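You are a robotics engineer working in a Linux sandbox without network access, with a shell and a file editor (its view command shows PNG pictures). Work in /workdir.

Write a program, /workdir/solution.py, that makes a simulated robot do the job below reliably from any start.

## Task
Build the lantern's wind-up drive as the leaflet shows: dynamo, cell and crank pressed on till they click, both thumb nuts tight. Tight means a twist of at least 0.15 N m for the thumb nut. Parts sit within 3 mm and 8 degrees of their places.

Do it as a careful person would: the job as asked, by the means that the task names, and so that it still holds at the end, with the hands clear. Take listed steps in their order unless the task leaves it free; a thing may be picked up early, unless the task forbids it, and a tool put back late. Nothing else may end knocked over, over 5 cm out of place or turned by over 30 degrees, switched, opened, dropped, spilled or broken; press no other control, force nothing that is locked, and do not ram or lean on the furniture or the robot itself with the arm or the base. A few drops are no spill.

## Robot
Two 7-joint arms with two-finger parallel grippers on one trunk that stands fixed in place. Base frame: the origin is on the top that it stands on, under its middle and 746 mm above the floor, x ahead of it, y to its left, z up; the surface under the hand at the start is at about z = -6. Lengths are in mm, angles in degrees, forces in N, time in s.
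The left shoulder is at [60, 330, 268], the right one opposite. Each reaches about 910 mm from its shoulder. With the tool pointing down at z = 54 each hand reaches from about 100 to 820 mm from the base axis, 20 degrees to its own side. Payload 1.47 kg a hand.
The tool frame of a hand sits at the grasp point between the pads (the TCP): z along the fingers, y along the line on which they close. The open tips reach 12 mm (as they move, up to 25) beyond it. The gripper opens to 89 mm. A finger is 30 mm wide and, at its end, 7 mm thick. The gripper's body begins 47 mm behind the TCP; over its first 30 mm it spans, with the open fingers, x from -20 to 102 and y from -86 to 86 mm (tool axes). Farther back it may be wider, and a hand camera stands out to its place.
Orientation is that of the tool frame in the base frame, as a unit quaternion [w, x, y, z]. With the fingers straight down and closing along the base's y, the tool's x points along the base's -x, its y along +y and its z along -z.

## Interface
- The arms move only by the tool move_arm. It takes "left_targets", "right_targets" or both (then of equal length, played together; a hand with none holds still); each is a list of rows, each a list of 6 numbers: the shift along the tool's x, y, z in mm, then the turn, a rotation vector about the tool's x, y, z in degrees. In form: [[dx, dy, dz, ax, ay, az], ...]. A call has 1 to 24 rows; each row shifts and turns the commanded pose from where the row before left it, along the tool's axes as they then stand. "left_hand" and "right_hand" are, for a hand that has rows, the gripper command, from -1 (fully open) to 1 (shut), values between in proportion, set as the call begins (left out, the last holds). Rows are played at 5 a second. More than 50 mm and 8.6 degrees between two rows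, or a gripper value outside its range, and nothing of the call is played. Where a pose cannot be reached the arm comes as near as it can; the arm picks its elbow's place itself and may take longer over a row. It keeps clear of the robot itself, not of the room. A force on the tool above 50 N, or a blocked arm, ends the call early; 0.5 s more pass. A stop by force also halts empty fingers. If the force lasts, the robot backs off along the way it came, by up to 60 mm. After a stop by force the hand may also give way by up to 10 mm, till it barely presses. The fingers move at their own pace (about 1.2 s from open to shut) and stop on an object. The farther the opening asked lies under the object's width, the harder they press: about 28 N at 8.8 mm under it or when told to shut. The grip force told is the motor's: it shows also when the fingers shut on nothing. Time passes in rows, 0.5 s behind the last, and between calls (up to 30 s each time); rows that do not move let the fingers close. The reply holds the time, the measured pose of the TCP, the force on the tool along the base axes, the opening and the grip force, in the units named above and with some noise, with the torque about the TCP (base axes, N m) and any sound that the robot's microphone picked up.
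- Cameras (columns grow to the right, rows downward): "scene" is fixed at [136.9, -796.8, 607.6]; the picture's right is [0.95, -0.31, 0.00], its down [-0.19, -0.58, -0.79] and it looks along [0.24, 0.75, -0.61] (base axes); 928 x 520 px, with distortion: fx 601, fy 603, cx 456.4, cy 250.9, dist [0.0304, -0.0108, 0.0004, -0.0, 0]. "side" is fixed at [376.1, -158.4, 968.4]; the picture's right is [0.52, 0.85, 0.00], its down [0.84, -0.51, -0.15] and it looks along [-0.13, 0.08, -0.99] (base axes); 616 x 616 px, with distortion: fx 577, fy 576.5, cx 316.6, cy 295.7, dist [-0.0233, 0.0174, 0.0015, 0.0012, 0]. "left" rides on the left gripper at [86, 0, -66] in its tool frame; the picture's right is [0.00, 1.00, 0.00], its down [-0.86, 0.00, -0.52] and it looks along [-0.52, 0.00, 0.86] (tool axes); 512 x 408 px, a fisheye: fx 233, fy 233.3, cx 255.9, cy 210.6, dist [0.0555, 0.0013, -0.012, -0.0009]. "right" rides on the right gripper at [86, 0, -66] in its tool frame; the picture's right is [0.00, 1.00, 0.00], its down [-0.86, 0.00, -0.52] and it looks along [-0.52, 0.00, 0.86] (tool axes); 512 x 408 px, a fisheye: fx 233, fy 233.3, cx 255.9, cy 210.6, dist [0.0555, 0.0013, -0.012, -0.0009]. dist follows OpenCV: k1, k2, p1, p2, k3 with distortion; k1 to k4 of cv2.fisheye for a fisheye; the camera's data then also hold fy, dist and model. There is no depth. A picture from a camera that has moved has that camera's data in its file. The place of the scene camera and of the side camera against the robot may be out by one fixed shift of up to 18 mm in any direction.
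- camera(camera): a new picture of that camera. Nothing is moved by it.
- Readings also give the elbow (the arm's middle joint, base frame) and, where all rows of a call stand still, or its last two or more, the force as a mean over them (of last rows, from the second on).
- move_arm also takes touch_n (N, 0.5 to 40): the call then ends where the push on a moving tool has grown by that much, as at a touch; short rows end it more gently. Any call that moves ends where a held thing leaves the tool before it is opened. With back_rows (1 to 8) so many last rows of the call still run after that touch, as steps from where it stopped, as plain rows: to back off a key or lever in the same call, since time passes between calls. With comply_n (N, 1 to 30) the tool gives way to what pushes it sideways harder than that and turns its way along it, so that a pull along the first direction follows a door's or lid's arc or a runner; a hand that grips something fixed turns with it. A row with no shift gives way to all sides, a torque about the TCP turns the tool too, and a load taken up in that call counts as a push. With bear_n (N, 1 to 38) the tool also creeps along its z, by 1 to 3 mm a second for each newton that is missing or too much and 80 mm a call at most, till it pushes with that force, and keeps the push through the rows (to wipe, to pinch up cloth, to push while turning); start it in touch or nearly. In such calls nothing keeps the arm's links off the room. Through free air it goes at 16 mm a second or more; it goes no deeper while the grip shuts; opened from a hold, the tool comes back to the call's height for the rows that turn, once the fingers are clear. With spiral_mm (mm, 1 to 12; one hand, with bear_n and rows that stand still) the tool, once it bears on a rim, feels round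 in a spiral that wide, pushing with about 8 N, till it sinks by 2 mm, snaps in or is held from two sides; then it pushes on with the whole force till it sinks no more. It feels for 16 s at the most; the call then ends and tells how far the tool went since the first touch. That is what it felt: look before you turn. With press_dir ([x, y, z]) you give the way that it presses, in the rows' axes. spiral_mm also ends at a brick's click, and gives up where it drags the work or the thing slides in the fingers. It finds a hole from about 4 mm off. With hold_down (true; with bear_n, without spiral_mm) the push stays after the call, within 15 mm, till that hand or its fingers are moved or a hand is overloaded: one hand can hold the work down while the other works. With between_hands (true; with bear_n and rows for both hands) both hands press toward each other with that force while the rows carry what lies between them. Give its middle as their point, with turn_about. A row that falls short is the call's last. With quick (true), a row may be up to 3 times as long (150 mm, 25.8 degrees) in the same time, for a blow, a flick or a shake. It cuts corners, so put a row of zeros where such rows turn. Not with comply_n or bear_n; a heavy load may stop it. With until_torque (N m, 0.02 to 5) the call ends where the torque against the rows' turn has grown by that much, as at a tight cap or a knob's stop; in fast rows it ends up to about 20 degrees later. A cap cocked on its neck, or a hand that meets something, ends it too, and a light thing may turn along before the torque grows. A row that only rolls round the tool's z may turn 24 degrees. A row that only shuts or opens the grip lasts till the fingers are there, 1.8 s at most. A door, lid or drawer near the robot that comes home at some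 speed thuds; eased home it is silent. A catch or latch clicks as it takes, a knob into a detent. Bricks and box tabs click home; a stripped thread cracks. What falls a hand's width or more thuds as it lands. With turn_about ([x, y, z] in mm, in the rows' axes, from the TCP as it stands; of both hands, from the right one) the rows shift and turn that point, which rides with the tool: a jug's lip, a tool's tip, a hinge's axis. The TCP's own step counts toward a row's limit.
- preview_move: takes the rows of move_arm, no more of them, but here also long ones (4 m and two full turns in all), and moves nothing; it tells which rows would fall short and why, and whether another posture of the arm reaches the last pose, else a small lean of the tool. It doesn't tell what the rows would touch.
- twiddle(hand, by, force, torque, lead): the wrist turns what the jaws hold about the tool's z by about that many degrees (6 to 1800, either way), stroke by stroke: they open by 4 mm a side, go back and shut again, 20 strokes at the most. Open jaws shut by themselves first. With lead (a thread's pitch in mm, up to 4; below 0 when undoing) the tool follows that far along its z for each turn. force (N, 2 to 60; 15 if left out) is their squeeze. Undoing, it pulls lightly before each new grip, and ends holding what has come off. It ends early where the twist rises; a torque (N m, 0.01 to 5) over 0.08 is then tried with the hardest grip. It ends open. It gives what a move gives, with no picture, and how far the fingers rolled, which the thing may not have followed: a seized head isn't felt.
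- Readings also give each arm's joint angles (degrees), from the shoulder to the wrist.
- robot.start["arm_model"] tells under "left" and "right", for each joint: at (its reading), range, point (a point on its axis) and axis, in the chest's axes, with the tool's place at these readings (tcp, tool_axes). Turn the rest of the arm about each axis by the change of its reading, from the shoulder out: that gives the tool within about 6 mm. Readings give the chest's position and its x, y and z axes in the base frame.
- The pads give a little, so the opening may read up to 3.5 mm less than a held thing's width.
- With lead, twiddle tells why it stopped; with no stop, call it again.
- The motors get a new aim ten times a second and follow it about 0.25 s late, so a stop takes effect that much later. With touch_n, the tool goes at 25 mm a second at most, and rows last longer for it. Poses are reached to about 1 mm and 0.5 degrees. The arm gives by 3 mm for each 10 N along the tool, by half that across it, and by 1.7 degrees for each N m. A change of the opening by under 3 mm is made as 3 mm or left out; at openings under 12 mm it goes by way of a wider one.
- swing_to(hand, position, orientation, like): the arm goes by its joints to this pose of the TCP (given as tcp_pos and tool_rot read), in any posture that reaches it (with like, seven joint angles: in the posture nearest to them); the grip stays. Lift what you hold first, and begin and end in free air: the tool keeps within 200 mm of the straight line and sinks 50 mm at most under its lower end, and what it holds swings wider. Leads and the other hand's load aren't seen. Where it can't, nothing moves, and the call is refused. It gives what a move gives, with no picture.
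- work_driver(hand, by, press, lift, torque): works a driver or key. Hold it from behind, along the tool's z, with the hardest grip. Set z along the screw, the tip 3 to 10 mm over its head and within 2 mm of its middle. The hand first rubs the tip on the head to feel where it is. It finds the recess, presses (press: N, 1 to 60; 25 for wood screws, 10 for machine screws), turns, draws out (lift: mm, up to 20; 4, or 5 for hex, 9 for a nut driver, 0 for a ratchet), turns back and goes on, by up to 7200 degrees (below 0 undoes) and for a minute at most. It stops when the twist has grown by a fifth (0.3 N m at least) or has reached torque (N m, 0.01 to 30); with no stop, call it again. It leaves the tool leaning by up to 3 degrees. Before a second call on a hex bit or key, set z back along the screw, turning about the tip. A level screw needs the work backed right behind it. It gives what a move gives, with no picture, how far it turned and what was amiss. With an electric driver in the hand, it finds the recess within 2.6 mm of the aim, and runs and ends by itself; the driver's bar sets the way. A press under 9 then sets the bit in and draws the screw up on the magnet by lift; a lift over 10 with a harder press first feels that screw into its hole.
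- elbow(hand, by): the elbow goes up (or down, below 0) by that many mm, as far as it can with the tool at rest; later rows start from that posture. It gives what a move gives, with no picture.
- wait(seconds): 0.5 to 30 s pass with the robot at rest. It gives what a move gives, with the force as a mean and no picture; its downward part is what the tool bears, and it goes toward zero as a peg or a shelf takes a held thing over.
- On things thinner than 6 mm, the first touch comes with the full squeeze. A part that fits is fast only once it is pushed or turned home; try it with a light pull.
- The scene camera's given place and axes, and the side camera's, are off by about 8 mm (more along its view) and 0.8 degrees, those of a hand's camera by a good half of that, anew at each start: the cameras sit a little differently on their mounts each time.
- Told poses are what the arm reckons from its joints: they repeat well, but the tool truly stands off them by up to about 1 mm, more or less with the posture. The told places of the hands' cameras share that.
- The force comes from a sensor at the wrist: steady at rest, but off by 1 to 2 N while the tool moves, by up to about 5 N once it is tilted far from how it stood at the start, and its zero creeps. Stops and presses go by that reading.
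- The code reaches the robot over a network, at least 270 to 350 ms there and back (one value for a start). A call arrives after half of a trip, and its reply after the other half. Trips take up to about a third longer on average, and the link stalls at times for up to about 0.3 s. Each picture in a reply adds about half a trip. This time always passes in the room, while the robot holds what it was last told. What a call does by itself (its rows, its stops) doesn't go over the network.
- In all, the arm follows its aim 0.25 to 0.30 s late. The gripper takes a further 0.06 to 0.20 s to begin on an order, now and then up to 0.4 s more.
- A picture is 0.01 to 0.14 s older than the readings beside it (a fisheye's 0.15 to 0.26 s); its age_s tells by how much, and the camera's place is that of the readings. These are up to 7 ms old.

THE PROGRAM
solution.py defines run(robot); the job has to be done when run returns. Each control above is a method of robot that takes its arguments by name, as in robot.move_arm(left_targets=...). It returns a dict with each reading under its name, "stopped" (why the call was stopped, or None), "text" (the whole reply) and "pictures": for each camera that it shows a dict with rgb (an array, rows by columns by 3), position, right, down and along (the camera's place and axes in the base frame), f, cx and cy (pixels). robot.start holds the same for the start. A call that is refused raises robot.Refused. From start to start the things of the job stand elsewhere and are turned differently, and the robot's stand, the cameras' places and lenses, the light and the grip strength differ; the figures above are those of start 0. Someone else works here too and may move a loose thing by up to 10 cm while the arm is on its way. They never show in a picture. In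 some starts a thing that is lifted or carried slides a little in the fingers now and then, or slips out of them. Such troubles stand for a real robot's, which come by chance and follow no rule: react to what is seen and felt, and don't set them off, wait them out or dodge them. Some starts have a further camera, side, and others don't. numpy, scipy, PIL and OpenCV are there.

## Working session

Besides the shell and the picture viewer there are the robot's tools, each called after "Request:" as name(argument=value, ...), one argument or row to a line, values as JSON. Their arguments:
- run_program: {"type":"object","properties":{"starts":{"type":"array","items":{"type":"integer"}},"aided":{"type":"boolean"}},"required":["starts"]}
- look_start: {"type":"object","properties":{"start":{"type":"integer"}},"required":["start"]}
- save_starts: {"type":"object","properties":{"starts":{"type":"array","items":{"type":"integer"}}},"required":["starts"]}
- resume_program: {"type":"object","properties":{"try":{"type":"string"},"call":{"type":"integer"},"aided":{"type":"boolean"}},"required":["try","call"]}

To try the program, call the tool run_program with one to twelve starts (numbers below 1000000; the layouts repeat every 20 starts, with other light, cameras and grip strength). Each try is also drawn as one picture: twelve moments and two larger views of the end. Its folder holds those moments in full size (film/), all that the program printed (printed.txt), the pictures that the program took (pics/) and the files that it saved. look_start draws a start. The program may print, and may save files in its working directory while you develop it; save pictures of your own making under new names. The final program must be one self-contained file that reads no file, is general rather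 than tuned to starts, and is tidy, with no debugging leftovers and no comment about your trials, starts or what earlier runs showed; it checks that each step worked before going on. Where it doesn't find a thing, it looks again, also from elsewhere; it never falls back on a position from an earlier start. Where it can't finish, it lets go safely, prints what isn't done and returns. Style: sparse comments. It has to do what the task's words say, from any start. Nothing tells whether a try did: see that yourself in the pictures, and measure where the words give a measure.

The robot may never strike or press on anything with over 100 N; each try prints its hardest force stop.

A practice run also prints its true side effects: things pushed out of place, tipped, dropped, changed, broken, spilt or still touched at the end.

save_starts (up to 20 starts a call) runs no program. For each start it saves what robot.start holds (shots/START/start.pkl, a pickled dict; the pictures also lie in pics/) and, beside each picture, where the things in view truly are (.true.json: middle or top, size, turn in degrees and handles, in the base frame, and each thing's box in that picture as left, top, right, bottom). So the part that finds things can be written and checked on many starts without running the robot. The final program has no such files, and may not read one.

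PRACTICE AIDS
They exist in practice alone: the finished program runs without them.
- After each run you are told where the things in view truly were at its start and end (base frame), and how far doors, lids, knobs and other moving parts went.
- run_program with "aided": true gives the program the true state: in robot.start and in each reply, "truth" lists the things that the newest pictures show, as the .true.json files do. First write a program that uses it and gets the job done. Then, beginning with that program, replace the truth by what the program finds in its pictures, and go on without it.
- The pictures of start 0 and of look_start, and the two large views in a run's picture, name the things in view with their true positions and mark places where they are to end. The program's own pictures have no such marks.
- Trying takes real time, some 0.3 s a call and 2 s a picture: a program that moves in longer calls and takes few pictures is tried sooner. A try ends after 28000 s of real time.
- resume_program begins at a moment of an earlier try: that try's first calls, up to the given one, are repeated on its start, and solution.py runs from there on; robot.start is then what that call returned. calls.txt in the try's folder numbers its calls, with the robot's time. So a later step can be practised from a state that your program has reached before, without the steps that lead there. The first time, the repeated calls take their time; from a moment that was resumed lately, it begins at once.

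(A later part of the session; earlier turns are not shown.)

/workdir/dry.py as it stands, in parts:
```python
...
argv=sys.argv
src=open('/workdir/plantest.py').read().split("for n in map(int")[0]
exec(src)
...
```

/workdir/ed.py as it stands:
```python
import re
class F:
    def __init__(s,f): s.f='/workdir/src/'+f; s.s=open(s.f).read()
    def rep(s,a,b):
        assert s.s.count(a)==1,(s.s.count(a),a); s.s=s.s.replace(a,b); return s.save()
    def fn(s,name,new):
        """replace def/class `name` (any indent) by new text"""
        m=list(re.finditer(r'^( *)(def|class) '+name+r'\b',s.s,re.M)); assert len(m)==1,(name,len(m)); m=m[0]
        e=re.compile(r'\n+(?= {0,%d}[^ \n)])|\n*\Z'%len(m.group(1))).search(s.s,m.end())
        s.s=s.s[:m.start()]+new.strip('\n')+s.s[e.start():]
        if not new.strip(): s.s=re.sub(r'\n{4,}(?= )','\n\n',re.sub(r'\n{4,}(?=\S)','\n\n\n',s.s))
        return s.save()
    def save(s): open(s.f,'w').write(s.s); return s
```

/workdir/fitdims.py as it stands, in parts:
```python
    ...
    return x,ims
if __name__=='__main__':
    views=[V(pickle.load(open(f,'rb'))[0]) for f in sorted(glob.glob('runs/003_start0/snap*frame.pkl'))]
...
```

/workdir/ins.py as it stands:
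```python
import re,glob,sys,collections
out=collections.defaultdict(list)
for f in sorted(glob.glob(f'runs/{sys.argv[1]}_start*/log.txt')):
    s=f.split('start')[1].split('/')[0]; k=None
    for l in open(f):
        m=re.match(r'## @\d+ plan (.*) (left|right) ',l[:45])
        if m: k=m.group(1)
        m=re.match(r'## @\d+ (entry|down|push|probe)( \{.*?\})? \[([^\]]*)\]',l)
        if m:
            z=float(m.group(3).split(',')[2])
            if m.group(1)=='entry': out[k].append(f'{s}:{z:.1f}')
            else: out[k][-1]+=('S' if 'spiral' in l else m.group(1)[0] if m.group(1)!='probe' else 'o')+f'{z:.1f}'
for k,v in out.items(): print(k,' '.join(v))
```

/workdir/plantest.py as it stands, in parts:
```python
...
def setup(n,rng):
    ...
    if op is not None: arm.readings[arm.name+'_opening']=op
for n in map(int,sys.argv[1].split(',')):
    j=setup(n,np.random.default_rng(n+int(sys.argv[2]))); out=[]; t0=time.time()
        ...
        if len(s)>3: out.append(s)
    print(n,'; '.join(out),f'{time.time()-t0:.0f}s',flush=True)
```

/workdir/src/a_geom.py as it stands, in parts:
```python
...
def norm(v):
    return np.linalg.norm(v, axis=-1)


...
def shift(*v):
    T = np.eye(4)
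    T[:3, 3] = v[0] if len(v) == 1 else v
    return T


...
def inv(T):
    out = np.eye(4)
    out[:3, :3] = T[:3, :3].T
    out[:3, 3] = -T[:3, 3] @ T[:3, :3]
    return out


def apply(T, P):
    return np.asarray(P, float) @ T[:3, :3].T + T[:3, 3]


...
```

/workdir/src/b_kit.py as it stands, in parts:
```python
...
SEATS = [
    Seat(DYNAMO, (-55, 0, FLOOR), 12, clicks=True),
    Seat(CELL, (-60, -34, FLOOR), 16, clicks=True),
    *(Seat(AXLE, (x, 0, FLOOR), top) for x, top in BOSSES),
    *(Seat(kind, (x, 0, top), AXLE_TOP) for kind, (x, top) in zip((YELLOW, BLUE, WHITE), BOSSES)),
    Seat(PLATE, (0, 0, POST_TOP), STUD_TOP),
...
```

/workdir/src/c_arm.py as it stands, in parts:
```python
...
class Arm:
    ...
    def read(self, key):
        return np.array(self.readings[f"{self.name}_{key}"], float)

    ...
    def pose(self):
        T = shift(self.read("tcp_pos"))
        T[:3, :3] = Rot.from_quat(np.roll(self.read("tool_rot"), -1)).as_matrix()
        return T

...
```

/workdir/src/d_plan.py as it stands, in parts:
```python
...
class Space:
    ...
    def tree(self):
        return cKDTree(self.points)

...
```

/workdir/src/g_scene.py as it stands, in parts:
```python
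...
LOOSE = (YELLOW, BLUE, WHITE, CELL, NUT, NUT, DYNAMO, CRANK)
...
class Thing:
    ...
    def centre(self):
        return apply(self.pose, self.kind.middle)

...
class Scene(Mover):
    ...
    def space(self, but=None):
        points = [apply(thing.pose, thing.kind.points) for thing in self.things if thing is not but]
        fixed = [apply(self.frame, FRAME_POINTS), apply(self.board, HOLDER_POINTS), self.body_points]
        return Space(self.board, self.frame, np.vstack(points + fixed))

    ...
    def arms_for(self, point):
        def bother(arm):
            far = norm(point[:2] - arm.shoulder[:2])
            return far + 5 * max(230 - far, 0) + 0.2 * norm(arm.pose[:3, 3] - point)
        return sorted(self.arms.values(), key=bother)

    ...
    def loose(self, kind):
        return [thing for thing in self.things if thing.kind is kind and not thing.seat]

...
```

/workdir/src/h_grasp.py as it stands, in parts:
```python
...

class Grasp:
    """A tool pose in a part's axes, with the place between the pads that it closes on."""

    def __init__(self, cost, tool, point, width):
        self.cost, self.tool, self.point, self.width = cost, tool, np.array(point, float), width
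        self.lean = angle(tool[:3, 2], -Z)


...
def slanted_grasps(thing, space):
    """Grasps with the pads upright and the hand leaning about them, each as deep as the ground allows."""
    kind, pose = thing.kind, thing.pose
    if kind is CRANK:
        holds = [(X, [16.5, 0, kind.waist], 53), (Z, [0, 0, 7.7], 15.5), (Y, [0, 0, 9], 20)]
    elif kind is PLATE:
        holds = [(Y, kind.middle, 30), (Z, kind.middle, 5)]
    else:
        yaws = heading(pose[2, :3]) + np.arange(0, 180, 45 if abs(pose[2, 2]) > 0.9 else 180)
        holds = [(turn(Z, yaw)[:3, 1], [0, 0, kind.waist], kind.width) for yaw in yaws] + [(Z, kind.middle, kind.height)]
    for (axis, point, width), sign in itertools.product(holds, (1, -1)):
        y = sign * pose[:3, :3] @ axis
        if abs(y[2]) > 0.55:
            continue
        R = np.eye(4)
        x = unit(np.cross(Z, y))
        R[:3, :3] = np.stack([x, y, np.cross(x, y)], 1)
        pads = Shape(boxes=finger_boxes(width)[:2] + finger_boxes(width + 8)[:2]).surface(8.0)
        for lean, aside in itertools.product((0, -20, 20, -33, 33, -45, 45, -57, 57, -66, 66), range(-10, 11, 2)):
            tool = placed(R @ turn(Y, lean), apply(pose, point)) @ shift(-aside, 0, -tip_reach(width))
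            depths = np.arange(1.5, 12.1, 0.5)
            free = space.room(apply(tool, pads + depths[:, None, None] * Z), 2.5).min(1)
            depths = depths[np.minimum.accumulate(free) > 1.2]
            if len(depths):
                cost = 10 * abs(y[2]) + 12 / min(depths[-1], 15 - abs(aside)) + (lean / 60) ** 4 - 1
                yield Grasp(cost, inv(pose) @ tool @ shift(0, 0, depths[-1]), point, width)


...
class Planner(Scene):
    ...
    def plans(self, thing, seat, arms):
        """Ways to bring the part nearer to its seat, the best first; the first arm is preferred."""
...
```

View /tmp/a.png

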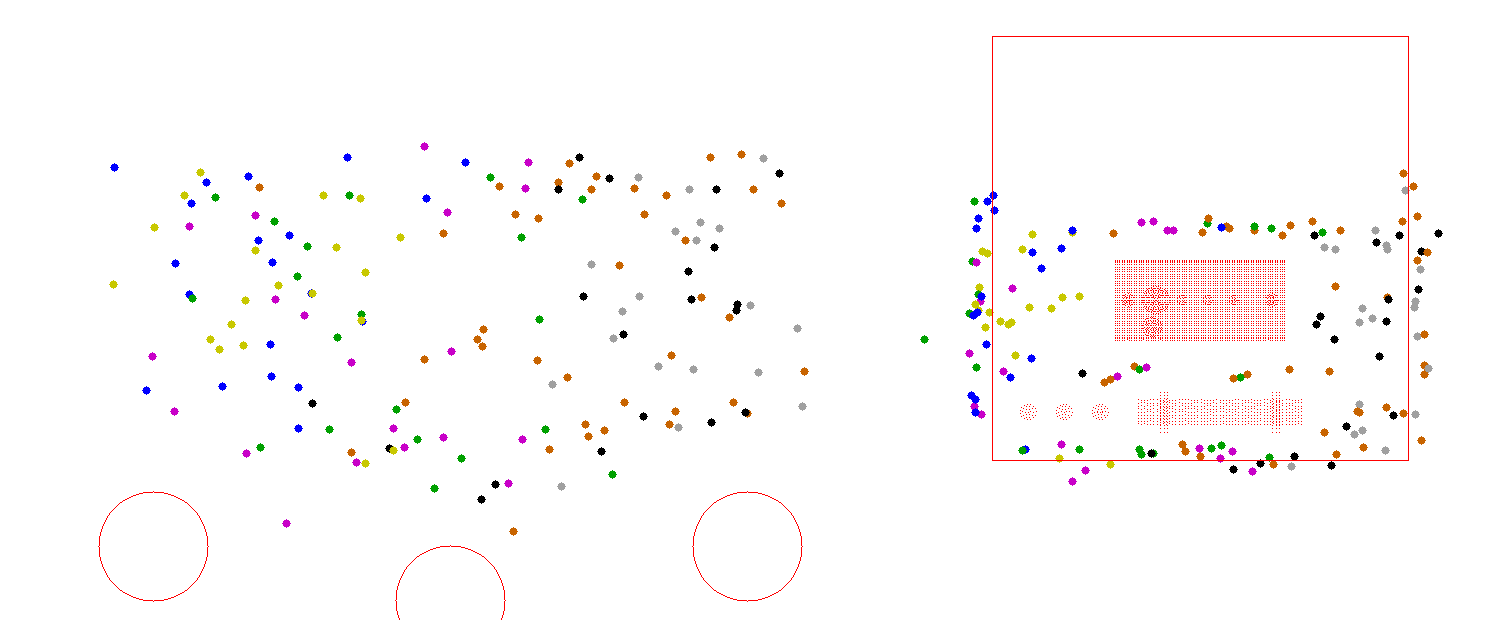

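```bash
cd /workdir && cat > /tmp/e.py <<'E'
from ed import F
h=F('h_grasp.py')
h.rep("np.arange(0, 180, 45 if abs(pose[2, 2]) > 0.9 else 180)","np.array([0, 45, 90, 135] if abs(pose[2, 2]) > 0.9 else [0, -12, 12])")
h.rep("        for lean, aside in itertools.product((0, -20, 20, -33, 33, -45, 45, -57, 57, -66, 66), range(-10, 11, 2)):","        for lean, aside in itertools.product(LEANS, range(-10, 11, 2)):")
h.rep("grasps\n\nclass Grasp:","grasps\n\nLEANS = (-66, -57, -45, -33, -20, -10, 0, 10, 20, 33, 45, 57, 66)\n\n\nclass Grasp:")
E
python3 - < /tmp/e.py; sh mk.sh; cat > mc.py <<'E'
# random placements: is there a plan?
exec(open('/workdir/plantest.py').read().split("for n in map(int")[0])
def case(i):
    rng=np.random.default_rng(i)
    while True:
        j=setup(int(rng.integers(20)),rng); o=setup(int(rng.integers(20)),rng)
        c=[t for t in o.things if t.kind in LOOSE and (apply(inv(o.board),t.centre)[1]<-170 or t.tilt>45)]
        t=c[rng.integers(len(c))]; T=j.board@shift(rng.uniform(-25,25)*(abs(apply(inv(o.board),t.centre)[0])<215),0,0)@inv(o.board)@t.pose; p=apply(T,t.kind.middle)
        th=j.loose(t.kind)[0]
        if norm(p[:2])<100 or min(norm(p[:2]-a.shoulder[:2]) for a in j.arms.values())<140 or j.space(th).tree.query(apply(T,t.kind.points))[0].min()<10: continue
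        th.pose=T
        for seat in SEATS:
            if seat.kind is th.kind: return j,th,seat
            x=j.loose(seat.kind)[0]; x.seat=seat; x.pose=j.frame@seat.pose
if __name__=='__main__' and len(sys.argv)>2:
  for i in range(int(sys.argv[1]),int(sys.argv[2])):
    j,th,seat=case(i); t0=time.time(); ps=j.plans(th,seat,j.arms_for(th.centre))
    print(i,th.kind.name.replace(' ','_'),f'{ps[0].cost:.0f}' if ps else 'NOPLAN',th.centre.round(),apply(inv(j.board),th.centre).round(),round(th.tilt),f'{time.time()-t0:.0f}s',flush=True)
E
timeout 300 python3 dry.py 0 2 0.06 2>&1 | grep -v "^Trying" | sort | uniq -c | tail; cp -r src src_v3; nohup python3 mc.py 0 300 > /tmp/mc.txt 2>&1 &
echo started
```

```text
      1 12 166
      1 TROUBLE the axle slipped out
      1 TROUBLE the cell slipped out
      1 TROUBLE the crank slipped out
      1 TROUBLE the dynamo does not sit in its place
      1 TROUBLE the dynamo is not where it was
      1 TROUBLE the dynamo slipped out
      1 TROUBLE the frame is not where it was
      1 TROUBLE the white gear slipped out
      1 done
started
```

Request:
run_program(
  starts=[6,7,8,9,10,11,12,15,16,17,18,19],
  aided=true,
)

```text
start 6: the program ran to its end; ended at 1643 s after 704 calls; force stops 0; side effects: none; picture: runs/012_start6/film.png
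truly, at the start (base frame, mm): axle middle [266.0, 167.0, 41.0], turned -89.0 degrees; axle middle [267.0, 122.0, 41.0], turned -89.0 degrees; axle middle [267.0, 77.0, 41.0], turned -89.0 degrees; yellow gear middle [388.0, 216.0, 17.0], turned -37.0 degrees; blue gear middle [492.0, 114.0, 18.0], turned 103.0 degrees; white gear middle [327.0, -334.0, 22.0], turned 172.0 degrees; top plate middle [268.0, -73.0, 23.0], turned -89.0 degrees; dynamo middle [504.0, 28.0, 24.0], turned -147.0 degrees; storage cell middle [312.0, -99.0, 17.0], turned 109.0 degrees; thumb nut middle [428.0, -216.0, 14.0], turned 156.0 degrees; thumb nut middle [272.0, -246.0, 14.0], turned 85.0 degrees; lantern crank middle [204.0, -215.0, 13.0], turned 155.0 degrees; lantern drive frame middle [408.0, -47.0, 46.0], turned -89.0 degrees; project board middle [473.0, -47.0, 14.0], turned -89.0 degrees; leaflet middle [637.0, -45.0, 141.0], turned -89.0 degrees
truly, at the end (base frame, mm): axle middle [407.0, -94.0, 47.0], turned -89.0 degrees; axle middle [407.0, -61.0, 47.0], turned -119.0 degrees; axle middle [406.0, -29.0, 47.0], turned -48.0 degrees; yellow gear middle [406.0, -28.0, 47.0], turned -51.0 degrees; blue gear middle [407.0, -61.0, 57.0], turned 179.0 degrees; white gear middle [407.0, -94.0, 77.0], turned 172.0 degrees; top plate middle [407.0, -52.0, 72.0], turned -89.0 degrees; dynamo middle [405.0, 4.0, 30.0], turned 154.0 degrees; storage cell middle [371.0, 8.0, 31.0], turned 40.0 degrees; thumb nut middle [405.0, 39.0, 80.0], turned 134.0 degrees; thumb nut middle [408.0, -141.0, 80.0], turned 82.0 degrees; lantern crank middle [408.0, -112.0, 103.0], turned -88.0 degrees
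Trying again: the left camera cannot get there
Trying again: the crank does not sit in its place
Done: the drive is built, its three press fits have clicked and both nuts are tight.
calls 704 cpu 290 clock 1642.3

start 7: the program ran to its end; ended at 1587 s after 690 calls; force stops 0; side effects: none; picture: runs/012_start7/film.png
truly, at the start (base frame, mm): axle middle [245.0, 107.0, 38.0], turned -94.0 degrees; axle middle [241.0, 62.0, 38.0], turned -94.0 degrees; axle middle [238.0, 17.0, 38.0], turned -94.0 degrees; yellow gear middle [446.0, 99.0, 14.0], turned 174.0 degrees; blue gear middle [309.0, 97.0, 14.0], turned 179.0 degrees; white gear middle [302.0, -386.0, 21.0], turned 23.0 degrees; top plate middle [226.0, -132.0, 19.0], turned -94.0 degrees; dynamo middle [457.0, -84.0, 21.0], turned 110.0 degrees; storage cell middle [393.0, 158.0, 5.0], turned 39.0 degrees; thumb nut middle [290.0, -31.0, 10.0], turned 174.0 degrees; thumb nut middle [456.0, -157.0, 10.0], turned 90.0 degrees; lantern crank middle [197.0, -290.0, 14.0], turned -104.0 degrees; leaflet middle [595.0, -136.0, 138.0], turned -94.0 degrees; lantern drive frame middle [367.0, -118.0, 43.0], turned -94.0 degrees; project board middle [432.0, -124.0, 10.0], turned -94.0 degrees
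truly, at the end (base frame, mm): axle middle [364.0, -160.0, 44.0], turned -155.0 degrees; axle middle [367.0, -128.0, 44.0], turned -138.0 degrees; axle middle [370.0, -95.0, 44.0], turned -142.0 degrees; yellow gear middle [370.0, -95.0, 44.0], turned -149.0 degrees; blue gear middle [367.0, -128.0, 54.0], turned -63.0 degrees; white gear middle [364.0, -161.0, 74.0], turned 20.0 degrees; top plate middle [369.0, -119.0, 69.0], turned -95.0 degrees; dynamo middle [373.0, -63.0, 27.0], turned 75.0 degrees; storage cell middle [340.0, -55.0, 28.0], turned -2.0 degrees; thumb nut middle [376.0, -28.0, 77.0], turned -168.0 degrees; thumb nut middle [360.0, -207.0, 77.0], turned 107.0 degrees; lantern crank middle [363.0, -178.0, 99.0], turned -93.0 degrees
Trying again: the cell has not clicked home
Trying again: the blue gear is not where it was
Trying again: the thumb nut does not sit in its place
Done: the drive is built, its three press fits have clicked and both nuts are tight.
calls 690 cpu 287 clock 1587.0

start 8: the program ran to its end; ended at 1719 s after 719 calls; force stops 0; side effects: none; picture: runs/012_start8/film.png
truly, at the start (base frame, mm): axle middle [274.0, 240.0, 34.0], turned -94.0 degrees; axle middle [271.0, 195.0, 34.0], turned -94.0 degrees; axle middle [267.0, 150.0, 34.0], turned -94.0 degrees; yellow gear middle [475.0, 277.0, 9.0], turned -161.0 degrees; blue gear middle [486.0, -17.0, 11.0], turned 95.0 degrees; white gear middle [469.0, -209.0, 20.0], turned 57.0 degrees; top plate middle [257.0, 1.0, 16.0], turned -94.0 degrees; dynamo middle [415.0, 290.0, 12.0], turned -86.0 degrees; storage cell middle [317.0, 98.0, 10.0], turned 66.0 degrees; thumb nut middle [301.0, -37.0, 7.0], turned 16.0 degrees; thumb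 nut middle [219.0, 50.0, 7.0], turned -15.0 degrees; lantern crank middle [337.0, -148.0, 10.0], turned 37.0 degrees; leaflet middle [626.0, 0.0, 134.0], turned -94.0 degrees; lantern drive frame middle [398.0, 16.0, 39.0], turned -94.0 degrees; project board middle [463.0, 11.0, 7.0], turned -94.0 degrees
truly, at the end (base frame, mm): axle middle [393.0, -25.0, 40.0], turned -65.0 degrees; axle middle [396.0, 7.0, 40.0], turned -155.0 degrees; axle middle [398.0, 39.0, 40.0], turned -65.0 degrees; yellow gear middle [399.0, 40.0, 40.0], turned -165.0 degrees; blue gear middle [396.0, 7.0, 50.0], turned -180.0 degrees; white gear middle [393.0, -26.0, 70.0], turned 8.0 degrees; top plate middle [396.0, 16.0, 65.0], turned -95.0 degrees; dynamo middle [402.0, 72.0, 23.0], turned -105.0 degrees; storage cell middle [368.0, 80.0, 24.0], turned 35.0 degrees; thumb nut middle [388.0, -72.0, 73.0], turned -10.0 degrees; thumb nut middle [405.0, 107.0, 73.0], turned 156.0 degrees; lantern crank middle [391.0, -44.0, 95.0], turned -96.0 degrees
Trying again: the cell has moved
Trying again: the cell is not where it was
Trying again: the axle does not sit in its place
Trying again: no free way for the left arm
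Done: the drive is built, its three press fits have clicked and both nuts are tight.
calls 719 cpu 328 clock 1718.9

start 9: the program ran to its end; ended at 1727 s after 756 calls; force stops 0; side effects: none; picture: runs/012_start9/film.png
truly, at the start (base frame, mm): axle middle [205.0, 138.0, 35.0], turned -84.0 degrees; axle middle [210.0, 93.0, 35.0], turned -84.0 degrees; axle middle [215.0, 49.0, 35.0], turned -84.0 degrees; yellow gear middle [152.0, 94.0, 11.0], turned 2.0 degrees; blue gear middle [284.0, 199.0, 9.0], turned -116.0 degrees; white gear middle [253.0, -343.0, 19.0], turned 6.0 degrees; top plate middle [231.0, -101.0, 16.0], turned -84.0 degrees; dynamo middle [276.0, -2.0, 18.0], turned 126.0 degrees; storage cell middle [189.0, -106.0, 11.0], turned 69.0 degrees; thumb nut middle [471.0, -163.0, 7.0], turned 164.0 degrees; thumb nut middle [456.0, -337.0, -2.0], turned 53.0 degrees; lantern crank middle [392.0, -294.0, 10.0], turned -14.0 degrees; leaflet middle [595.0, -35.0, 134.0], turned -84.0 degrees; lantern drive frame middle [367.0, -60.0, 40.0], turned -84.0 degrees; project board middle [432.0, -53.0, 7.0], turned -84.0 degrees
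truly, at the end (base frame, mm): axle middle [376.0, -101.0, 41.0], turned -145.0 degrees; axle middle [372.0, -68.0, 41.0], turned -113.0 degrees; axle middle [369.0, -36.0, 41.0], turned -24.0 degrees; yellow gear middle [369.0, -36.0, 41.0], turned 115.0 degrees; blue gear middle [372.0, -68.0, 51.0], turned -103.0 degrees; white gear middle [376.0, -101.0, 71.0], turned 1.0 degrees; top plate middle [372.0, -59.0, 66.0], turned -84.0 degrees; dynamo middle [366.0, -4.0, 24.0], turned 71.0 degrees; storage cell middle [332.0, -2.0, 25.0], turned -119.0 degrees; thumb nut middle [363.0, 31.0, 74.0], turned -1.0 degrees; thumb nut middle [380.0, -148.0, 74.0], turned 41.0 degrees; lantern crank middle [378.0, -119.0, 96.0], turned -84.0 degrees
Trying again: the yellow gear does not sit in its place
Trying again: the yellow gear is not where it was
Trying again: the yellow gear is not where it was
Done: the drive is built, its three press fits have clicked and both nuts are tight.
calls 756 cpu 323 clock 1726.4

start 10: the program ran to its end; ended at 3195 s after 1665 calls; force stops 0; side effects: none; picture: runs/012_start10/film.png
truly, at the start (base frame, mm): axle middle [226.0, 296.0, 36.0], turned -84.0 degrees; axle middle [230.0, 252.0, 36.0], turned -84.0 degrees; axle middle [235.0, 207.0, 36.0], turned -84.0 degrees; yellow gear middle [351.0, 374.0, 8.0], turned -148.0 degrees; blue gear middle [481.0, 373.0, 11.0], turned -149.0 degrees; white gear middle [239.0, -114.0, 22.0], turned 169.0 degrees; top plate middle [249.0, 57.0, 17.0], turned -84.0 degrees; dynamo middle [271.0, 331.0, 19.0], turned -19.0 degrees; storage cell middle [189.0, 134.0, 12.0], turned 133.0 degrees; thumb nut middle [458.0, 212.0, 8.0], turned -140.0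 degrees; thumb nut middle [372.0, -188.0, -1.0], turned -21.0 degrees; lantern crank middle [492.0, -144.0, 11.0], turned 46.0 degrees; lantern drive frame middle [386.0, 96.0, 41.0], turned -84.0 degrees; leaflet middle [614.0, 119.0, 135.0], turned -84.0 degrees; project board middle [451.0, 103.0, 8.0], turned -84.0 degrees
truly, at the end (base frame, mm): axle middle [388.0, 87.0, 42.0], turned -132.0 degrees; axle middle [385.0, 119.0, 42.0], turned -98.0 degrees; axle middle [303.0, 171.0, 11.0], turned -168.0 degrees; yellow gear middle [351.0, 374.0, 8.0], turned -148.0 degrees; blue gear middle [482.0, 373.0, 11.0], turned -148.0 degrees; white gear middle [239.0, -114.0, 22.0], turned 169.0 degrees; top plate middle [249.0, 58.0, 17.0], turned -84.0 degrees; dynamo middle [382.0, 152.0, 25.0], turned 0.0 degrees; storage cell middle [348.0, 154.0, 26.0], turned 16.0 degrees; thumb nut middle [458.0, 212.0, 8.0], turned -140.0 degrees; thumb nut middle [372.0, -188.0, -1.0], turned -21.0 degrees; lantern crank middle [492.0, -144.0, 11.0], turned 46.0 degrees
Trying again: the axle slipped out
Trying again: no axle is to be seen
Trying again: no axle is to be seen
Trying again: no axle is to be seen
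Trying again: no axle is to be seen
Trying again: no axle is to be seen
Trying again: no axle is to be seen
Trying again: no axle is to be seen
Trying again: no axle is to be seen
Trying again: no axle is to be seen
Trying again: no axle is to be seen
Trying again: no axle is to be seen
Trying again: no axle is to be seen
Trying again: no axle is to be seen
Trying again: no axle is to be seen
Trying again: no axle is to be seen
Stopped because no axle is to be seen. Not fitted: axle, yellow gear, blue gear, white gear, top plate, thumb nut, thumb nut, crank.
calls 1665 cpu 255 clock 3194.9

start 11: the program ran to its end; ended at 1624 s after 687 calls; force stops 0; side effects: none; picture: runs/012_start11/film.png
truly, at the start (base frame, mm): axle middle [219.0, 219.0, 35.0], turned -90.0 degrees; axle middle [219.0, 174.0, 35.0], turned -90.0 degrees; axle middle [220.0, 129.0, 35.0], turned -90.0 degrees; yellow gear middle [349.0, 191.0, 11.0], turned -169.0 degrees; blue gear middle [340.0, 289.0, 7.0], turned 3.0 degrees; white gear middle [337.0, -210.0, 21.0], turned 38.0 degrees; top plate middle [221.0, -21.0, 16.0], turned -90.0 degrees; dynamo middle [264.0, 109.0, 18.0], turned 76.0 degrees; storage cell middle [445.0, -147.0, 11.0], turned 139.0 degrees; thumb nut middle [195.0, -150.0, 7.0], turned 78.0 degrees; thumb nut middle [219.0, -194.0, 7.0], turned 54.0 degrees; lantern crank middle [168.0, 67.0, 11.0], turned 66.0 degrees; lantern drive frame middle [360.0, 6.0, 40.0], turned -90.0 degrees; leaflet middle [589.0, 7.0, 134.0], turned -90.0 degrees; project board middle [425.0, 6.0, 7.0], turned -90.0 degrees
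truly, at the end (base frame, mm): axle middle [357.0, -36.0, 41.0], turned -149.0 degrees; axle middle [357.0, -4.0, 41.0], turned -61.0 degrees; axle middle [358.0, 29.0, 41.0], turned -47.0 degrees; yellow gear middle [358.0, 29.0, 41.0], turned 176.0 degrees; blue gear middle [357.0, -4.0, 51.0], turned 4.0 degrees; white gear middle [357.0, -37.0, 71.0], turned 67.0 degrees; top plate middle [357.0, 6.0, 66.0], turned -90.0 degrees; dynamo middle [358.0, 61.0, 24.0], turned 135.0 degrees; storage cell middle [324.0, 67.0, 25.0], turned 17.0 degrees; thumb nut middle [359.0, 96.0, 74.0], turned 99.0 degrees; thumb nut middle [357.0, -84.0, 74.0], turned 46.0 degrees; lantern crank middle [357.0, -55.0, 96.0], turned -91.0 degrees
Trying again: the dynamo has moved
Trying again: the dynamo is not where it was
Done: the drive is built, its three press fits have clicked and both nuts are tight.
calls 687 cpu 273 clock 1624.0

start 12: the program ran to its end; ended at 1574 s after 662 calls; force stops 0; side effects: none; picture: runs/012_start12/film.png
truly, at the start (base frame, mm): axle middle [239.0, 163.0, 36.0], turned -93.0 degrees; axle middle [236.0, 118.0, 36.0], turned -93.0 degrees; axle middle [233.0, 73.0, 36.0], turned -93.0 degrees; yellow gear middle [166.0, 63.0, 11.0], turned -43.0 degrees; blue gear middle [191.0, 168.0, 13.0], turned -20.0 degrees; white gear middle [192.0, -254.0, 22.0], turned -146.0 degrees; top plate middle [224.0, -77.0, 18.0], turned -93.0 degrees; dynamo middle [427.0, 216.0, 10.0], turned -55.0 degrees; storage cell middle [335.0, 286.0, 3.0], turned 75.0 degrees; thumb nut middle [266.0, -97.0, 9.0], turned 72.0 degrees; thumb nut middle [457.0, -205.0, 9.0], turned -9.0 degrees; lantern crank middle [165.0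, -168.0, 12.0], turned 62.0 degrees; lantern drive frame middle [366.0, -60.0, 41.0], turned -93.0 degrees; leaflet middle [594.0, -74.0, 136.0], turned -93.0 degrees; project board middle [430.0, -64.0, 9.0], turned -93.0 degrees
truly, at the end (base frame, mm): axle middle [362.0, -108.0, 42.0], turned -124.0 degrees; axle middle [365.0, -76.0, 42.0], turned -141.0 degrees; axle middle [368.0, -44.0, 42.0], turned -49.0 degrees; yellow gear middle [368.0, -44.0, 42.0], turned 49.0 degrees; blue gear middle [365.0, -76.0, 52.0], turned -97.0 degrees; white gear middle [362.0, -109.0, 72.0], turned 149.0 degrees; top plate middle [367.0, -65.0, 67.0], turned -95.0 degrees; dynamo middle [370.0, -11.0, 25.0], turned -120.0 degrees; storage cell middle [337.0, -3.0, 27.0], turned -179.0 degrees; thumb nut middle [358.0, -156.0, 75.0], turned 59.0 degrees; thumb nut middle [374.0, 24.0, 75.0], turned -68.0 degrees; lantern crank middle [362.0, -126.0, 98.0], turned -93.0 degrees
Trying again: the dynamo is not where it was
Trying again: the thumb nut does not sit in its place
Done: the drive is built, its three press fits have clicked and both nuts are tight.
calls 662 cpu 243 clock 1573.5

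start 15: the program ran to its end; ended at 1858 s after 767 calls; force stops 0; side effects: none; picture: runs/012_start15/film.png
truly, at the start (base frame, mm): axle middle [218.0, 201.0, 38.0], turned -94.0 degrees; axle middle [215.0, 156.0, 38.0], turned -94.0 degrees; axle middle [211.0, 111.0, 38.0], turned -94.0 degrees; yellow gear middle [333.0, 227.0, 15.0], turned 133.0 degrees; blue gear middle [471.0, 224.0, 15.0], turned 116.0 degrees; white gear middle [126.0, -124.0, 23.0], turned 22.0 degrees; top plate middle [200.0, -38.0, 20.0], turned -94.0 degrees; dynamo middle [431.0, 3.0, 21.0], turned -98.0 degrees; storage cell middle [170.0, 211.0, 14.0], turned 72.0 degrees; thumb nut middle [424.0, -98.0, 11.0], turned -32.0 degrees; thumb nut middle [247.0, -130.0, 11.0], turned -1.0 degrees; lantern crank middle [128.0, -51.0, 9.0], turned -61.0 degrees; leaflet middle [570.0, -41.0, 138.0], turned -94.0 degrees; lantern drive frame middle [342.0, -24.0, 44.0], turned -94.0 degrees; project board middle [407.0, -29.0, 11.0], turned -94.0 degrees
truly, at the end (base frame, mm): axle middle [329.0, -60.0, 44.0], turned -140.0 degrees; axle middle [332.0, -28.0, 44.0], turned -126.0 degrees; axle middle [335.0, 4.0, 44.0], turned -66.0 degrees; yellow gear middle [335.0, 4.0, 45.0], turned 128.0 degrees; blue gear middle [332.0, -28.0, 55.0], turned 111.0 degrees; white gear middle [329.0, -61.0, 74.0], turned 107.0 degrees; top plate middle [332.0, -17.0, 70.0], turned -95.0 degrees; dynamo middle [338.0, 37.0, 28.0], turned -133.0 degrees; storage cell middle [304.0, 45.0, 29.0], turned 145.0 degrees; thumb nut middle [325.0, -108.0, 78.0], turned 17.0 degrees; thumb nut middle [341.0, 72.0, 78.0], turned -87.0 degrees; lantern crank middle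 [327.0, -78.0, 100.0], turned -95.0 degrees
Trying again: the right camera cannot get there
Trying again: no free way for the right arm
Trying again: no free way for the right arm
Trying again: a thumb nut is not tight
Done: the drive is built, its three press fits have clicked and both nuts are tight.
calls 767 cpu 388 clock 1857.8

start 16: the program ran to its end; ended at 1757 s after 757 calls; force stops 0; side effects: none; picture: runs/012_start16/film.png
truly, at the start (base frame, mm): axle middle [247.0, 245.0, 32.0], turned -92.0 degrees; axle middle [245.0, 200.0, 32.0], turned -92.0 degrees; axle middle [244.0, 155.0, 32.0], turned -92.0 degrees; yellow gear middle [450.0, 295.0, 6.0], turned 25.0 degrees; blue gear middle [374.0, 305.0, 4.0], turned -169.0 degrees; white gear middle [409.0, -251.0, 14.0], turned 4.0 degrees; top plate middle [239.0, 5.0, 14.0], turned -92.0 degrees; dynamo middle [181.0, 7.0, 15.0], turned 24.0 degrees; storage cell middle [469.0, -45.0, 8.0], turned 145.0 degrees; thumb nut middle [195.0, -244.0, -4.0], turned -89.0 degrees; thumb nut middle [188.0, -172.0, 5.0], turned -29.0 degrees; lantern crank middle [456.0, -120.0, 8.0], turned 94.0 degrees; leaflet middle [609.0, 19.0, 132.0], turned -92.0 degrees; project board middle [445.0, 24.0, 5.0], turned -92.0 degrees; lantern drive frame middle [380.0, 26.0, 37.0], turned -92.0 degrees
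truly, at the end (base frame, mm): axle middle [376.0, -17.0, 38.0], turned -127.0 degrees; axle middle [378.0, 16.0, 38.0], turned -63.0 degrees; axle middle [379.0, 48.0, 38.0], turned -100.0 degrees; yellow gear middle [379.0, 49.0, 38.0], turned 23.0 degrees; blue gear middle [378.0, 16.0, 48.0], turned -171.0 degrees; white gear middle [376.0, -17.0, 68.0], turned 2.0 degrees; top plate middle [378.0, 25.0, 63.0], turned -93.0 degrees; dynamo middle [381.0, 81.0, 21.0], turned -8.0 degrees; storage cell middle [347.0, 87.0, 22.0], turned 35.0 degrees; thumb nut middle [374.0, -64.0, 71.0], turned -145.0 degrees; thumb nut middle [382.0, 116.0, 71.0], turned -6.0 degrees; lantern crank middle [375.0, -35.0, 94.0], turned -94.0 degrees
Trying again: the cell does not come upright
Trying again: the crank does not sit in its place
Done: the drive is built, its three press fits have clicked and both nuts are tight.
calls 757 cpu 309 clock 1756.5

start 17: the program ran to its end; ended at 1692 s after 709 calls; force stops 0; side effects: none; picture: runs/012_start17/film.png
truly, at the start (base frame, mm): axle middle [196.0, 219.0, 37.0], turned -88.0 degrees; axle middle [197.0, 174.0, 37.0], turned -88.0 degrees; axle middle [198.0, 129.0, 37.0], turned -88.0 degrees; yellow gear middle [306.0, 243.0, 13.0], turned -138.0 degrees; blue gear middle [464.0, 271.0, 13.0], turned 54.0 degrees; white gear middle [321.0, -192.0, 23.0], turned 90.0 degrees; top plate middle [202.0, -21.0, 18.0], turned -88.0 degrees; dynamo middle [130.0, -65.0, 15.0], turned -96.0 degrees; storage cell middle [157.0, -13.0, 13.0], turned -111.0 degrees; thumb nut middle [449.0, -241.0, 9.0], turned -45.0 degrees; thumb nut middle [209.0, -251.0, 9.0], turned 76.0 degrees; lantern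 crank middle [365.0, -265.0, 8.0], turned -9.0 degrees; leaflet middle [570.0, 15.0, 137.0], turned -88.0 degrees; project board middle [407.0, 10.0, 9.0], turned -88.0 degrees; lantern drive frame middle [342.0, 8.0, 42.0], turned -88.0 degrees
truly, at the end (base frame, mm): axle middle [341.0, -36.0, 43.0], turned -150.0 degrees; axle middle [341.0, -4.0, 43.0], turned -90.0 degrees; axle middle [341.0, 29.0, 43.0], turned -88.0 degrees; yellow gear middle [341.0, 29.0, 43.0], turned -167.0 degrees; blue gear middle [341.0, -4.0, 53.0], turned 38.0 degrees; white gear middle [341.0, -37.0, 73.0], turned 89.0 degrees; top plate middle [341.0, 7.0, 68.0], turned -90.0 degrees; dynamo middle [341.0, 61.0, 26.0], turned -171.0 degrees; storage cell middle [307.0, 66.0, 27.0], turned 123.0 degrees; thumb nut middle [341.0, -84.0, 76.0], turned -83.0 degrees; thumb nut middle [341.0, 96.0, 76.0], turned 129.0 degrees; lantern crank middle [341.0, -54.0, 98.0], turned -90.0 degrees
Done: the drive is built, its three press fits have clicked and both nuts are tight.
calls 709 cpu 309 clock 1691.2

start 18: the program ran to its end; ended at 3344 s after 1748 calls; force stops 0; side effects: none; picture: runs/012_start18/film.png
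truly, at the start (base frame, mm): axle middle [163.0, 125.0, 35.0], turned -84.0 degrees; axle middle [168.0, 81.0, 35.0], turned -84.0 degrees; axle middle [173.0, 36.0, 35.0], turned -84.0 degrees; yellow gear middle [311.0, 98.0, 12.0], turned 95.0 degrees; blue gear middle [399.0, 213.0, 8.0], turned 123.0 degrees; white gear middle [413.0, -299.0, 21.0], turned 57.0 degrees; top plate middle [189.0, -113.0, 17.0], turned -84.0 degrees; dynamo middle [316.0, 162.0, 18.0], turned -180.0 degrees; storage cell middle [139.0, -180.0, 11.0], turned -142.0 degrees; thumb nut middle [428.0, -73.0, 8.0], turned -80.0 degrees; thumb nut middle [495.0, -324.0, 4.0], turned -57.0 degrees; lantern crank middle [208.0, -328.0, 11.0], turned -51.0 degrees; leaflet middle [553.0, -48.0, 135.0], turned -84.0 degrees; lantern drive frame middle [326.0, -73.0, 41.0], turned -84.0 degrees; project board middle [390.0, -66.0, 8.0], turned -84.0 degrees
truly, at the end (base frame, mm): axle middle [327.0, -82.0, 41.0], turned -114.0 degrees; axle middle [230.0, 46.0, 5.0], turned 135.0 degrees; axle middle [324.0, -50.0, 41.0], turned -130.0 degrees; yellow gear middle [311.0, 98.0, 12.0], turned 95.0 degrees; blue gear middle [399.0, 213.0, 8.0], turned 123.0 degrees; white gear middle [413.0, -299.0, 21.0], turned 57.0 degrees; top plate middle [189.0, -113.0, 17.0], turned -84.0 degrees; dynamo middle [320.0, -18.0, 25.0], turned 157.0 degrees; storage cell middle [286.0, -16.0, 26.0], turned -142.0 degrees; thumb nut middle [428.0, -73.0, 8.0], turned -80.0 degrees; thumb nut middle [495.0, -324.0, 4.0], turned -57.0 degrees; lantern crank middle [208.0, -328.0, 11.0], turned -51.0 degrees
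Trying again: the axle slipped out
Trying again: no axle is to be seen
Trying again: no axle is to be seen
Trying again: no axle is to be seen
Trying again: no axle is to be seen
Trying again: no axle is to be seen
Trying again: no axle is to be seen
Trying again: no axle is to be seen
Trying again: no axle is to be seen
Trying again: no axle is to be seen
Trying again: no axle is to be seen
Trying again: no axle is to be seen
Trying again: no axle is to be seen
Trying again: no axle is to be seen
Trying again: no axle is to be seen
Trying again: no axle is to be seen
Stopped because no axle is to be seen. Not fitted: axle, yellow gear, blue gear, white gear, top plate, thumb nut, thumb nut, crank.
calls 1748 cpu 243 clock 3343.7

start 19: the program ran to its end; ended at 1803 s after 759 calls; force stops 0; side effects: none; picture: runs/012_start19/film.png
truly, at the start (base frame, mm): axle middle [260.0, 123.0, 42.0], turned -91.0 degrees; axle middle [259.0, 78.0, 42.0], turned -91.0 degrees; axle middle [258.0, 33.0, 42.0], turned -91.0 degrees; yellow gear middle [403.0, 55.0, 18.0], turned 9.0 degrees; blue gear middle [405.0, 178.0, 15.0], turned 98.0 degrees; white gear middle [456.0, -266.0, 28.0], turned 48.0 degrees; top plate middle [255.0, -117.0, 23.0], turned -91.0 degrees; dynamo middle [334.0, 194.0, 14.0], turned -4.0 degrees; storage cell middle [212.0, 59.0, 18.0], turned 155.0 degrees; thumb nut middle [485.0, -133.0, 14.0], turned -39.0 degrees; thumb nut middle [441.0, -368.0, 11.0], turned -7.0 degrees; lantern crank middle [322.0, -318.0, 17.0], turned 26.0 degrees; lantern drive frame middle [396.0, -95.0, 47.0], turned -91.0 degrees; project board middle [461.0, -96.0, 14.0], turned -91.0 degrees; leaflet middle [625.0, -99.0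, 141.0], turned -91.0 degrees
truly, at the end (base frame, mm): axle middle [394.0, -143.0, 48.0], turned -153.0 degrees; axle middle [396.0, -111.0, 48.0], turned -78.0 degrees; axle middle [398.0, -78.0, 48.0], turned -127.0 degrees; yellow gear middle [398.0, -78.0, 48.0], turned 11.0 degrees; blue gear middle [395.0, -111.0, 58.0], turned 94.0 degrees; white gear middle [394.0, -144.0, 78.0], turned 0.0 degrees; top plate middle [396.0, -101.0, 73.0], turned -93.0 degrees; dynamo middle [399.0, -46.0, 31.0], turned -127.0 degrees; storage cell middle [366.0, -39.0, 32.0], turned 50.0 degrees; thumb nut middle [401.0, -11.0, 81.0], turned -50.0 degrees; thumb nut middle [391.0, -191.0, 81.0], turned -60.0 degrees; lantern crank middle [393.0, -161.0, 103.0], turned -92.0 degrees
Trying again: no free way for the left arm
Trying again: no free way for the left arm
Trying again: the yellow gear is not where it was
Done: the drive is built, its three press fits have clicked and both nuts are tight.
calls 759 cpu 313 clock 1802.5
```

```bash
cd /workdir; python3 ins.py 012 | sed 's/d-\?[01]\.[0-9]//g'; wc -l /tmp/mc.txt; grep NOPLAN /tmp/mc.txt
```

```text
dynamo 10:3.2 11:4.6p0.8 12:4.7p1.4 15:4.6p4.9o1.8 16:2.1 17:4.7p1.3 18:3.1 19:2.7 6:5.0p4.5o2.6 7:6.0p2.3d2.1 8:1.9 9:5.2p5.3o3.1
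cell 10:8.0p-0.3 11:6.4 12:7.5d7.2 15:6.7 16:5.7 17:7.1 18:8.0p2.0 19:6.4 6:6.8 7:6.1 8:7.8 9:8.2p8.1o8.2p0.2
axle 10:22.4p16.9 10:32.0p21.4 11:23.1p22.4o22.8p7.5 11:32.0p16.4 11:39.4 12:20.2 12:32.1p16.9 12:41.4p25.6 15:22.9p6.9 15:29.1 15:41.9p22.2 16:20.4 16:31.9p15.8 16:39.5 17:19.3 17:30.4 17:43.9p43.9o43.7p42.5o39.9 18:21.4p2.5 18:32.2p21.4 19:19.9 19:28.4 19:41.7p25.9 6:20.7 6:31.8p11.0 6:39.8 7:22.0p8.2 7:30.6 7:39.6 8:19.1 8:32.4p16.8d15.2 8:39.9 9:19.6 9:31.8p12.6 9:42.0p25.4
yellow gear 11:40.1 12:40.0 15:39.6 16:39.7 17:39.7 19:40.2 6:39.9 7:38.5 8:40.3 9:39.5d34.5p34.4d34.4 9:39.6
blue gear 11:30.3 12:29.5 15:29.5 16:29.6 17:30.0 19:29.5 6:29.6 7:30.1 8:29.4 9:29.4
white gear 11:20.2 12:19.7 15:19.4 16:19.5 17:20.4 19:19.2 6:18.8 7:18.4 8:19.8 9:20.1
top plate 11:10.8 12:10.4 15:10.8 16:19.4p19.2o18.9p18.8o11.1 17:11.7 19:10.2 6:10.8d10.0p0.7 7:18.8p1.2 8:11.3d11.1p1.4 9:14.3p1.1
thumb nut 11:6.2 11:6.1 12:6.3 12:6.0 15:5.7 15:6.3 16:8.1p7.6o9.3p5.7 16:6.0 17:6.3 17:9.9p9.9o9.7p9.7o9.9p9.9o9.9p9.8o9.6p9.6o9.6p9.8o9.7p9.7o9.7p9.5o9.8p6.2 19:6.3 19:6.0 6:9.5p6.6 6:7.0 7:6.1 7:8.5p6.1 8:6.0 8:6.0 9:6.3 9:9.6p8.3o8.5p7.9o6.3
crank 11:4.5p2.8 12:5.0p4.8o2.6 15:5.9p5.8o2.8 16:3.1 17:2.1 19:2.0 6:2.4 7:5.5p5.9o3.0 8:2.1 9:5.8p6.0o4.8p4.8o3.0
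153 /tmp/mc.txt
```

```bash
cd /workdir && cat > tb.sh <<'E'
# notes round each trouble: tb.sh RUN [before] [after]
for d in runs/$1; do echo "== $d"; grep '^##' $d/log.txt | grep -v 'identify.*False' | grep -B${2:-3} -A${3:-2} TROUBLE | sed 's/^## //; s/\(\.[0-9]\)[0-9]\([],]\)/\1\2/g' | tr '\n' ';' | sed 's/;--;/\n/g'; echo; done
E
sh tb.sh "012_start[6789]" 3 2
```

```text
== runs/012_start6
@548 inspect crank 0.74 [204.6,-214.2,12.0] 90.20 [-1.4,-0.0,-1.1] -1.11;@556 plan crank left False [1.2,0.1,0.5] lean 20.00 39.67 left 90.00;@556 pregrasp crank 178 0.58 [0.0,-0.4,0.0];@578 TROUBLE the left camera cannot get there;@586 frame 0.41 [-1.0,1.9] -0.01;@596 inspect crank 0.77 [292.1,-263.9,15.8] 91.79 [0.8,-0.1,-4.3] -1.95
@661 press 27 0.99 [snap];@664 frame 0.51 [-0.3,1.6] 0.13;@664 seated crank [198,0.1] [0.0,-0.4,0.9] 2.37;@664 TROUBLE the crank does not sit in its place;@673 frame 0.57 [-0.3,-0.2] -0.11;@682 inspect crank 0.74 [408.3,-111.4,101.8] 3.91 [-1.8,-2.1,-2.7] 71.80;
== runs/012_start7
@177 press 16 3.70 [snap];@180 frame 0.54 [-0.4,0.3] -0.02;@180 seated cell [117,0.3] [-0.0,0.0,1.8] 165.00;@180 TROUBLE the cell has not clicked home;@189 frame 0.57 [0.1,-0.4] 0.03;@195 press 16 0.70 [snap]
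@323 frame 0.47 [0.9,0.4] 0.03;@323 seated yellow gear [189,0.5] [-0.0,-0.0,1.1] 135.00;@333 inspect blue gear -0.57 [298.1,98.5,20.0] 94.45 [-9.3,2.9,5.5] -4.44;@333 TROUBLE the blue gear is not where it was;@341 frame 0.44 [0.6,0.0] 0.08;@351 identify blue gear 1.00 [[275.6,21.8,16.0],0.2]
@470 entry [-0.1,-0.0,6.1] [0.0,0.2,0.0];@474 frame 0.43 [7.8,1.3] -0.09;@474 seated thumb nut [101,0.1] [-0.0,0.0,5.5] 120.00;@474 TROUBLE the thumb nut does not sit in its place;@483 frame 0.54 [-7.8,-1.8] -0.09;@493 inspect thumb nut 0.96 [374.3,-27.7,82.1] 5.07 [-1.3,7.8,-0.3] 64.75;
== runs/012_start8
@135 inspect cell 0.95 [317.3,99.2,9.5] 91.42 [0.3,1.5,0.3] -0.58;@139 plan cell right False [1.4,0.1,0.8] lean 20.00 61.63 left 8.37;@139 pregrasp cell 148 0.11 [-0.1,-0.1,-0.0];@139 TROUBLE the cell has moved;@148 frame 0.59 [0.9,-0.3] -0.45;@158 inspect cell -0.48 [311.6,104.5,17.6] 26.49 [-5.7,5.2,8.0] -2.44;@158 TROUBLE the cell is not where it was;@164 frame 0.52 [0.0,0.1] -0.06;@177 identify cell 0.71 [[305.8,44.8,8.2],98.0]
@332 down [0.8,0.1,-0.4] [-0.0,-0.3,0.2];@335 frame 0.44 [0.2,0.2] 0.16;@335 seated axle [42,0.1] [-0.0,-0.0,0.5] 30.00;@335 TROUBLE the axle does not sit in its place;@343 frame 0.41 [0.8,0.6] -0.28;@352 inspect axle 0.34 [395.5,-26.3,39.8] 0.07 [0.1,0.2,-0.1] 0.41
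@489 inspect thumb nut 1.00 [219.8,50.9,5.2] 6.20 [0.8,1.0,-0.2] -1.98;@493 plan thumb nut left True [0.0,0.3,1.3] lean 0.00 0.00 left 0.00;@493 pregrasp thumb nut 102 0.55 [-0.2,0.0,0.0];@497 TROUBLE no free way for the left arm;@518 frame 0.53 [-2.2,0.5] -0.01;@531 inspect thumb nut 1.06 [221.2,51.9,5.3] 3.08 [0.7,0.5,-0.6] -1.24;
== runs/012_start9
@320 down [0.6,0.8,34.3] [-0.2,-0.0,-0.4];@323 frame 0.38 [0.0,-0.1] 0.07;@323 seated yellow gear [200,0.1] [0.0,-0.0,1.6] 135.00;@323 TROUBLE the yellow gear does not sit in its place;@330 frame 0.43 [0.5,-0.8] 0.06;@340 inspect yellow gear -0.04 [357.9,-43.9,44.6] 97.56 [-10.9,-6.9,2.3] 11.89;@340 TROUBLE the yellow gear is not where it was;@347 frame 0.45 [1.0,0.8] 0.10;@356 identify yellow gear 0.63 [[422.9,-42.9,26.1],48.3]
@369 plan yellow gear left False [0.2,2.0,1.3] lean 10.00 60.39 left 61.93;@369 pregrasp yellow gear 106 0.64 [-0.1,-0.2,-0.0];@388 inspect yellow gear 0.27 [385.7,168.8,21.3] 39.42 [3.2,10.3,-8.1] -3.99;@388 TROUBLE the yellow gear is not where it was;@395 frame 0.47 [-0.6,-0.1] 0.02;@404 identify yellow gear 1.05 [[388.3,175.8,10.4],1.2];
```

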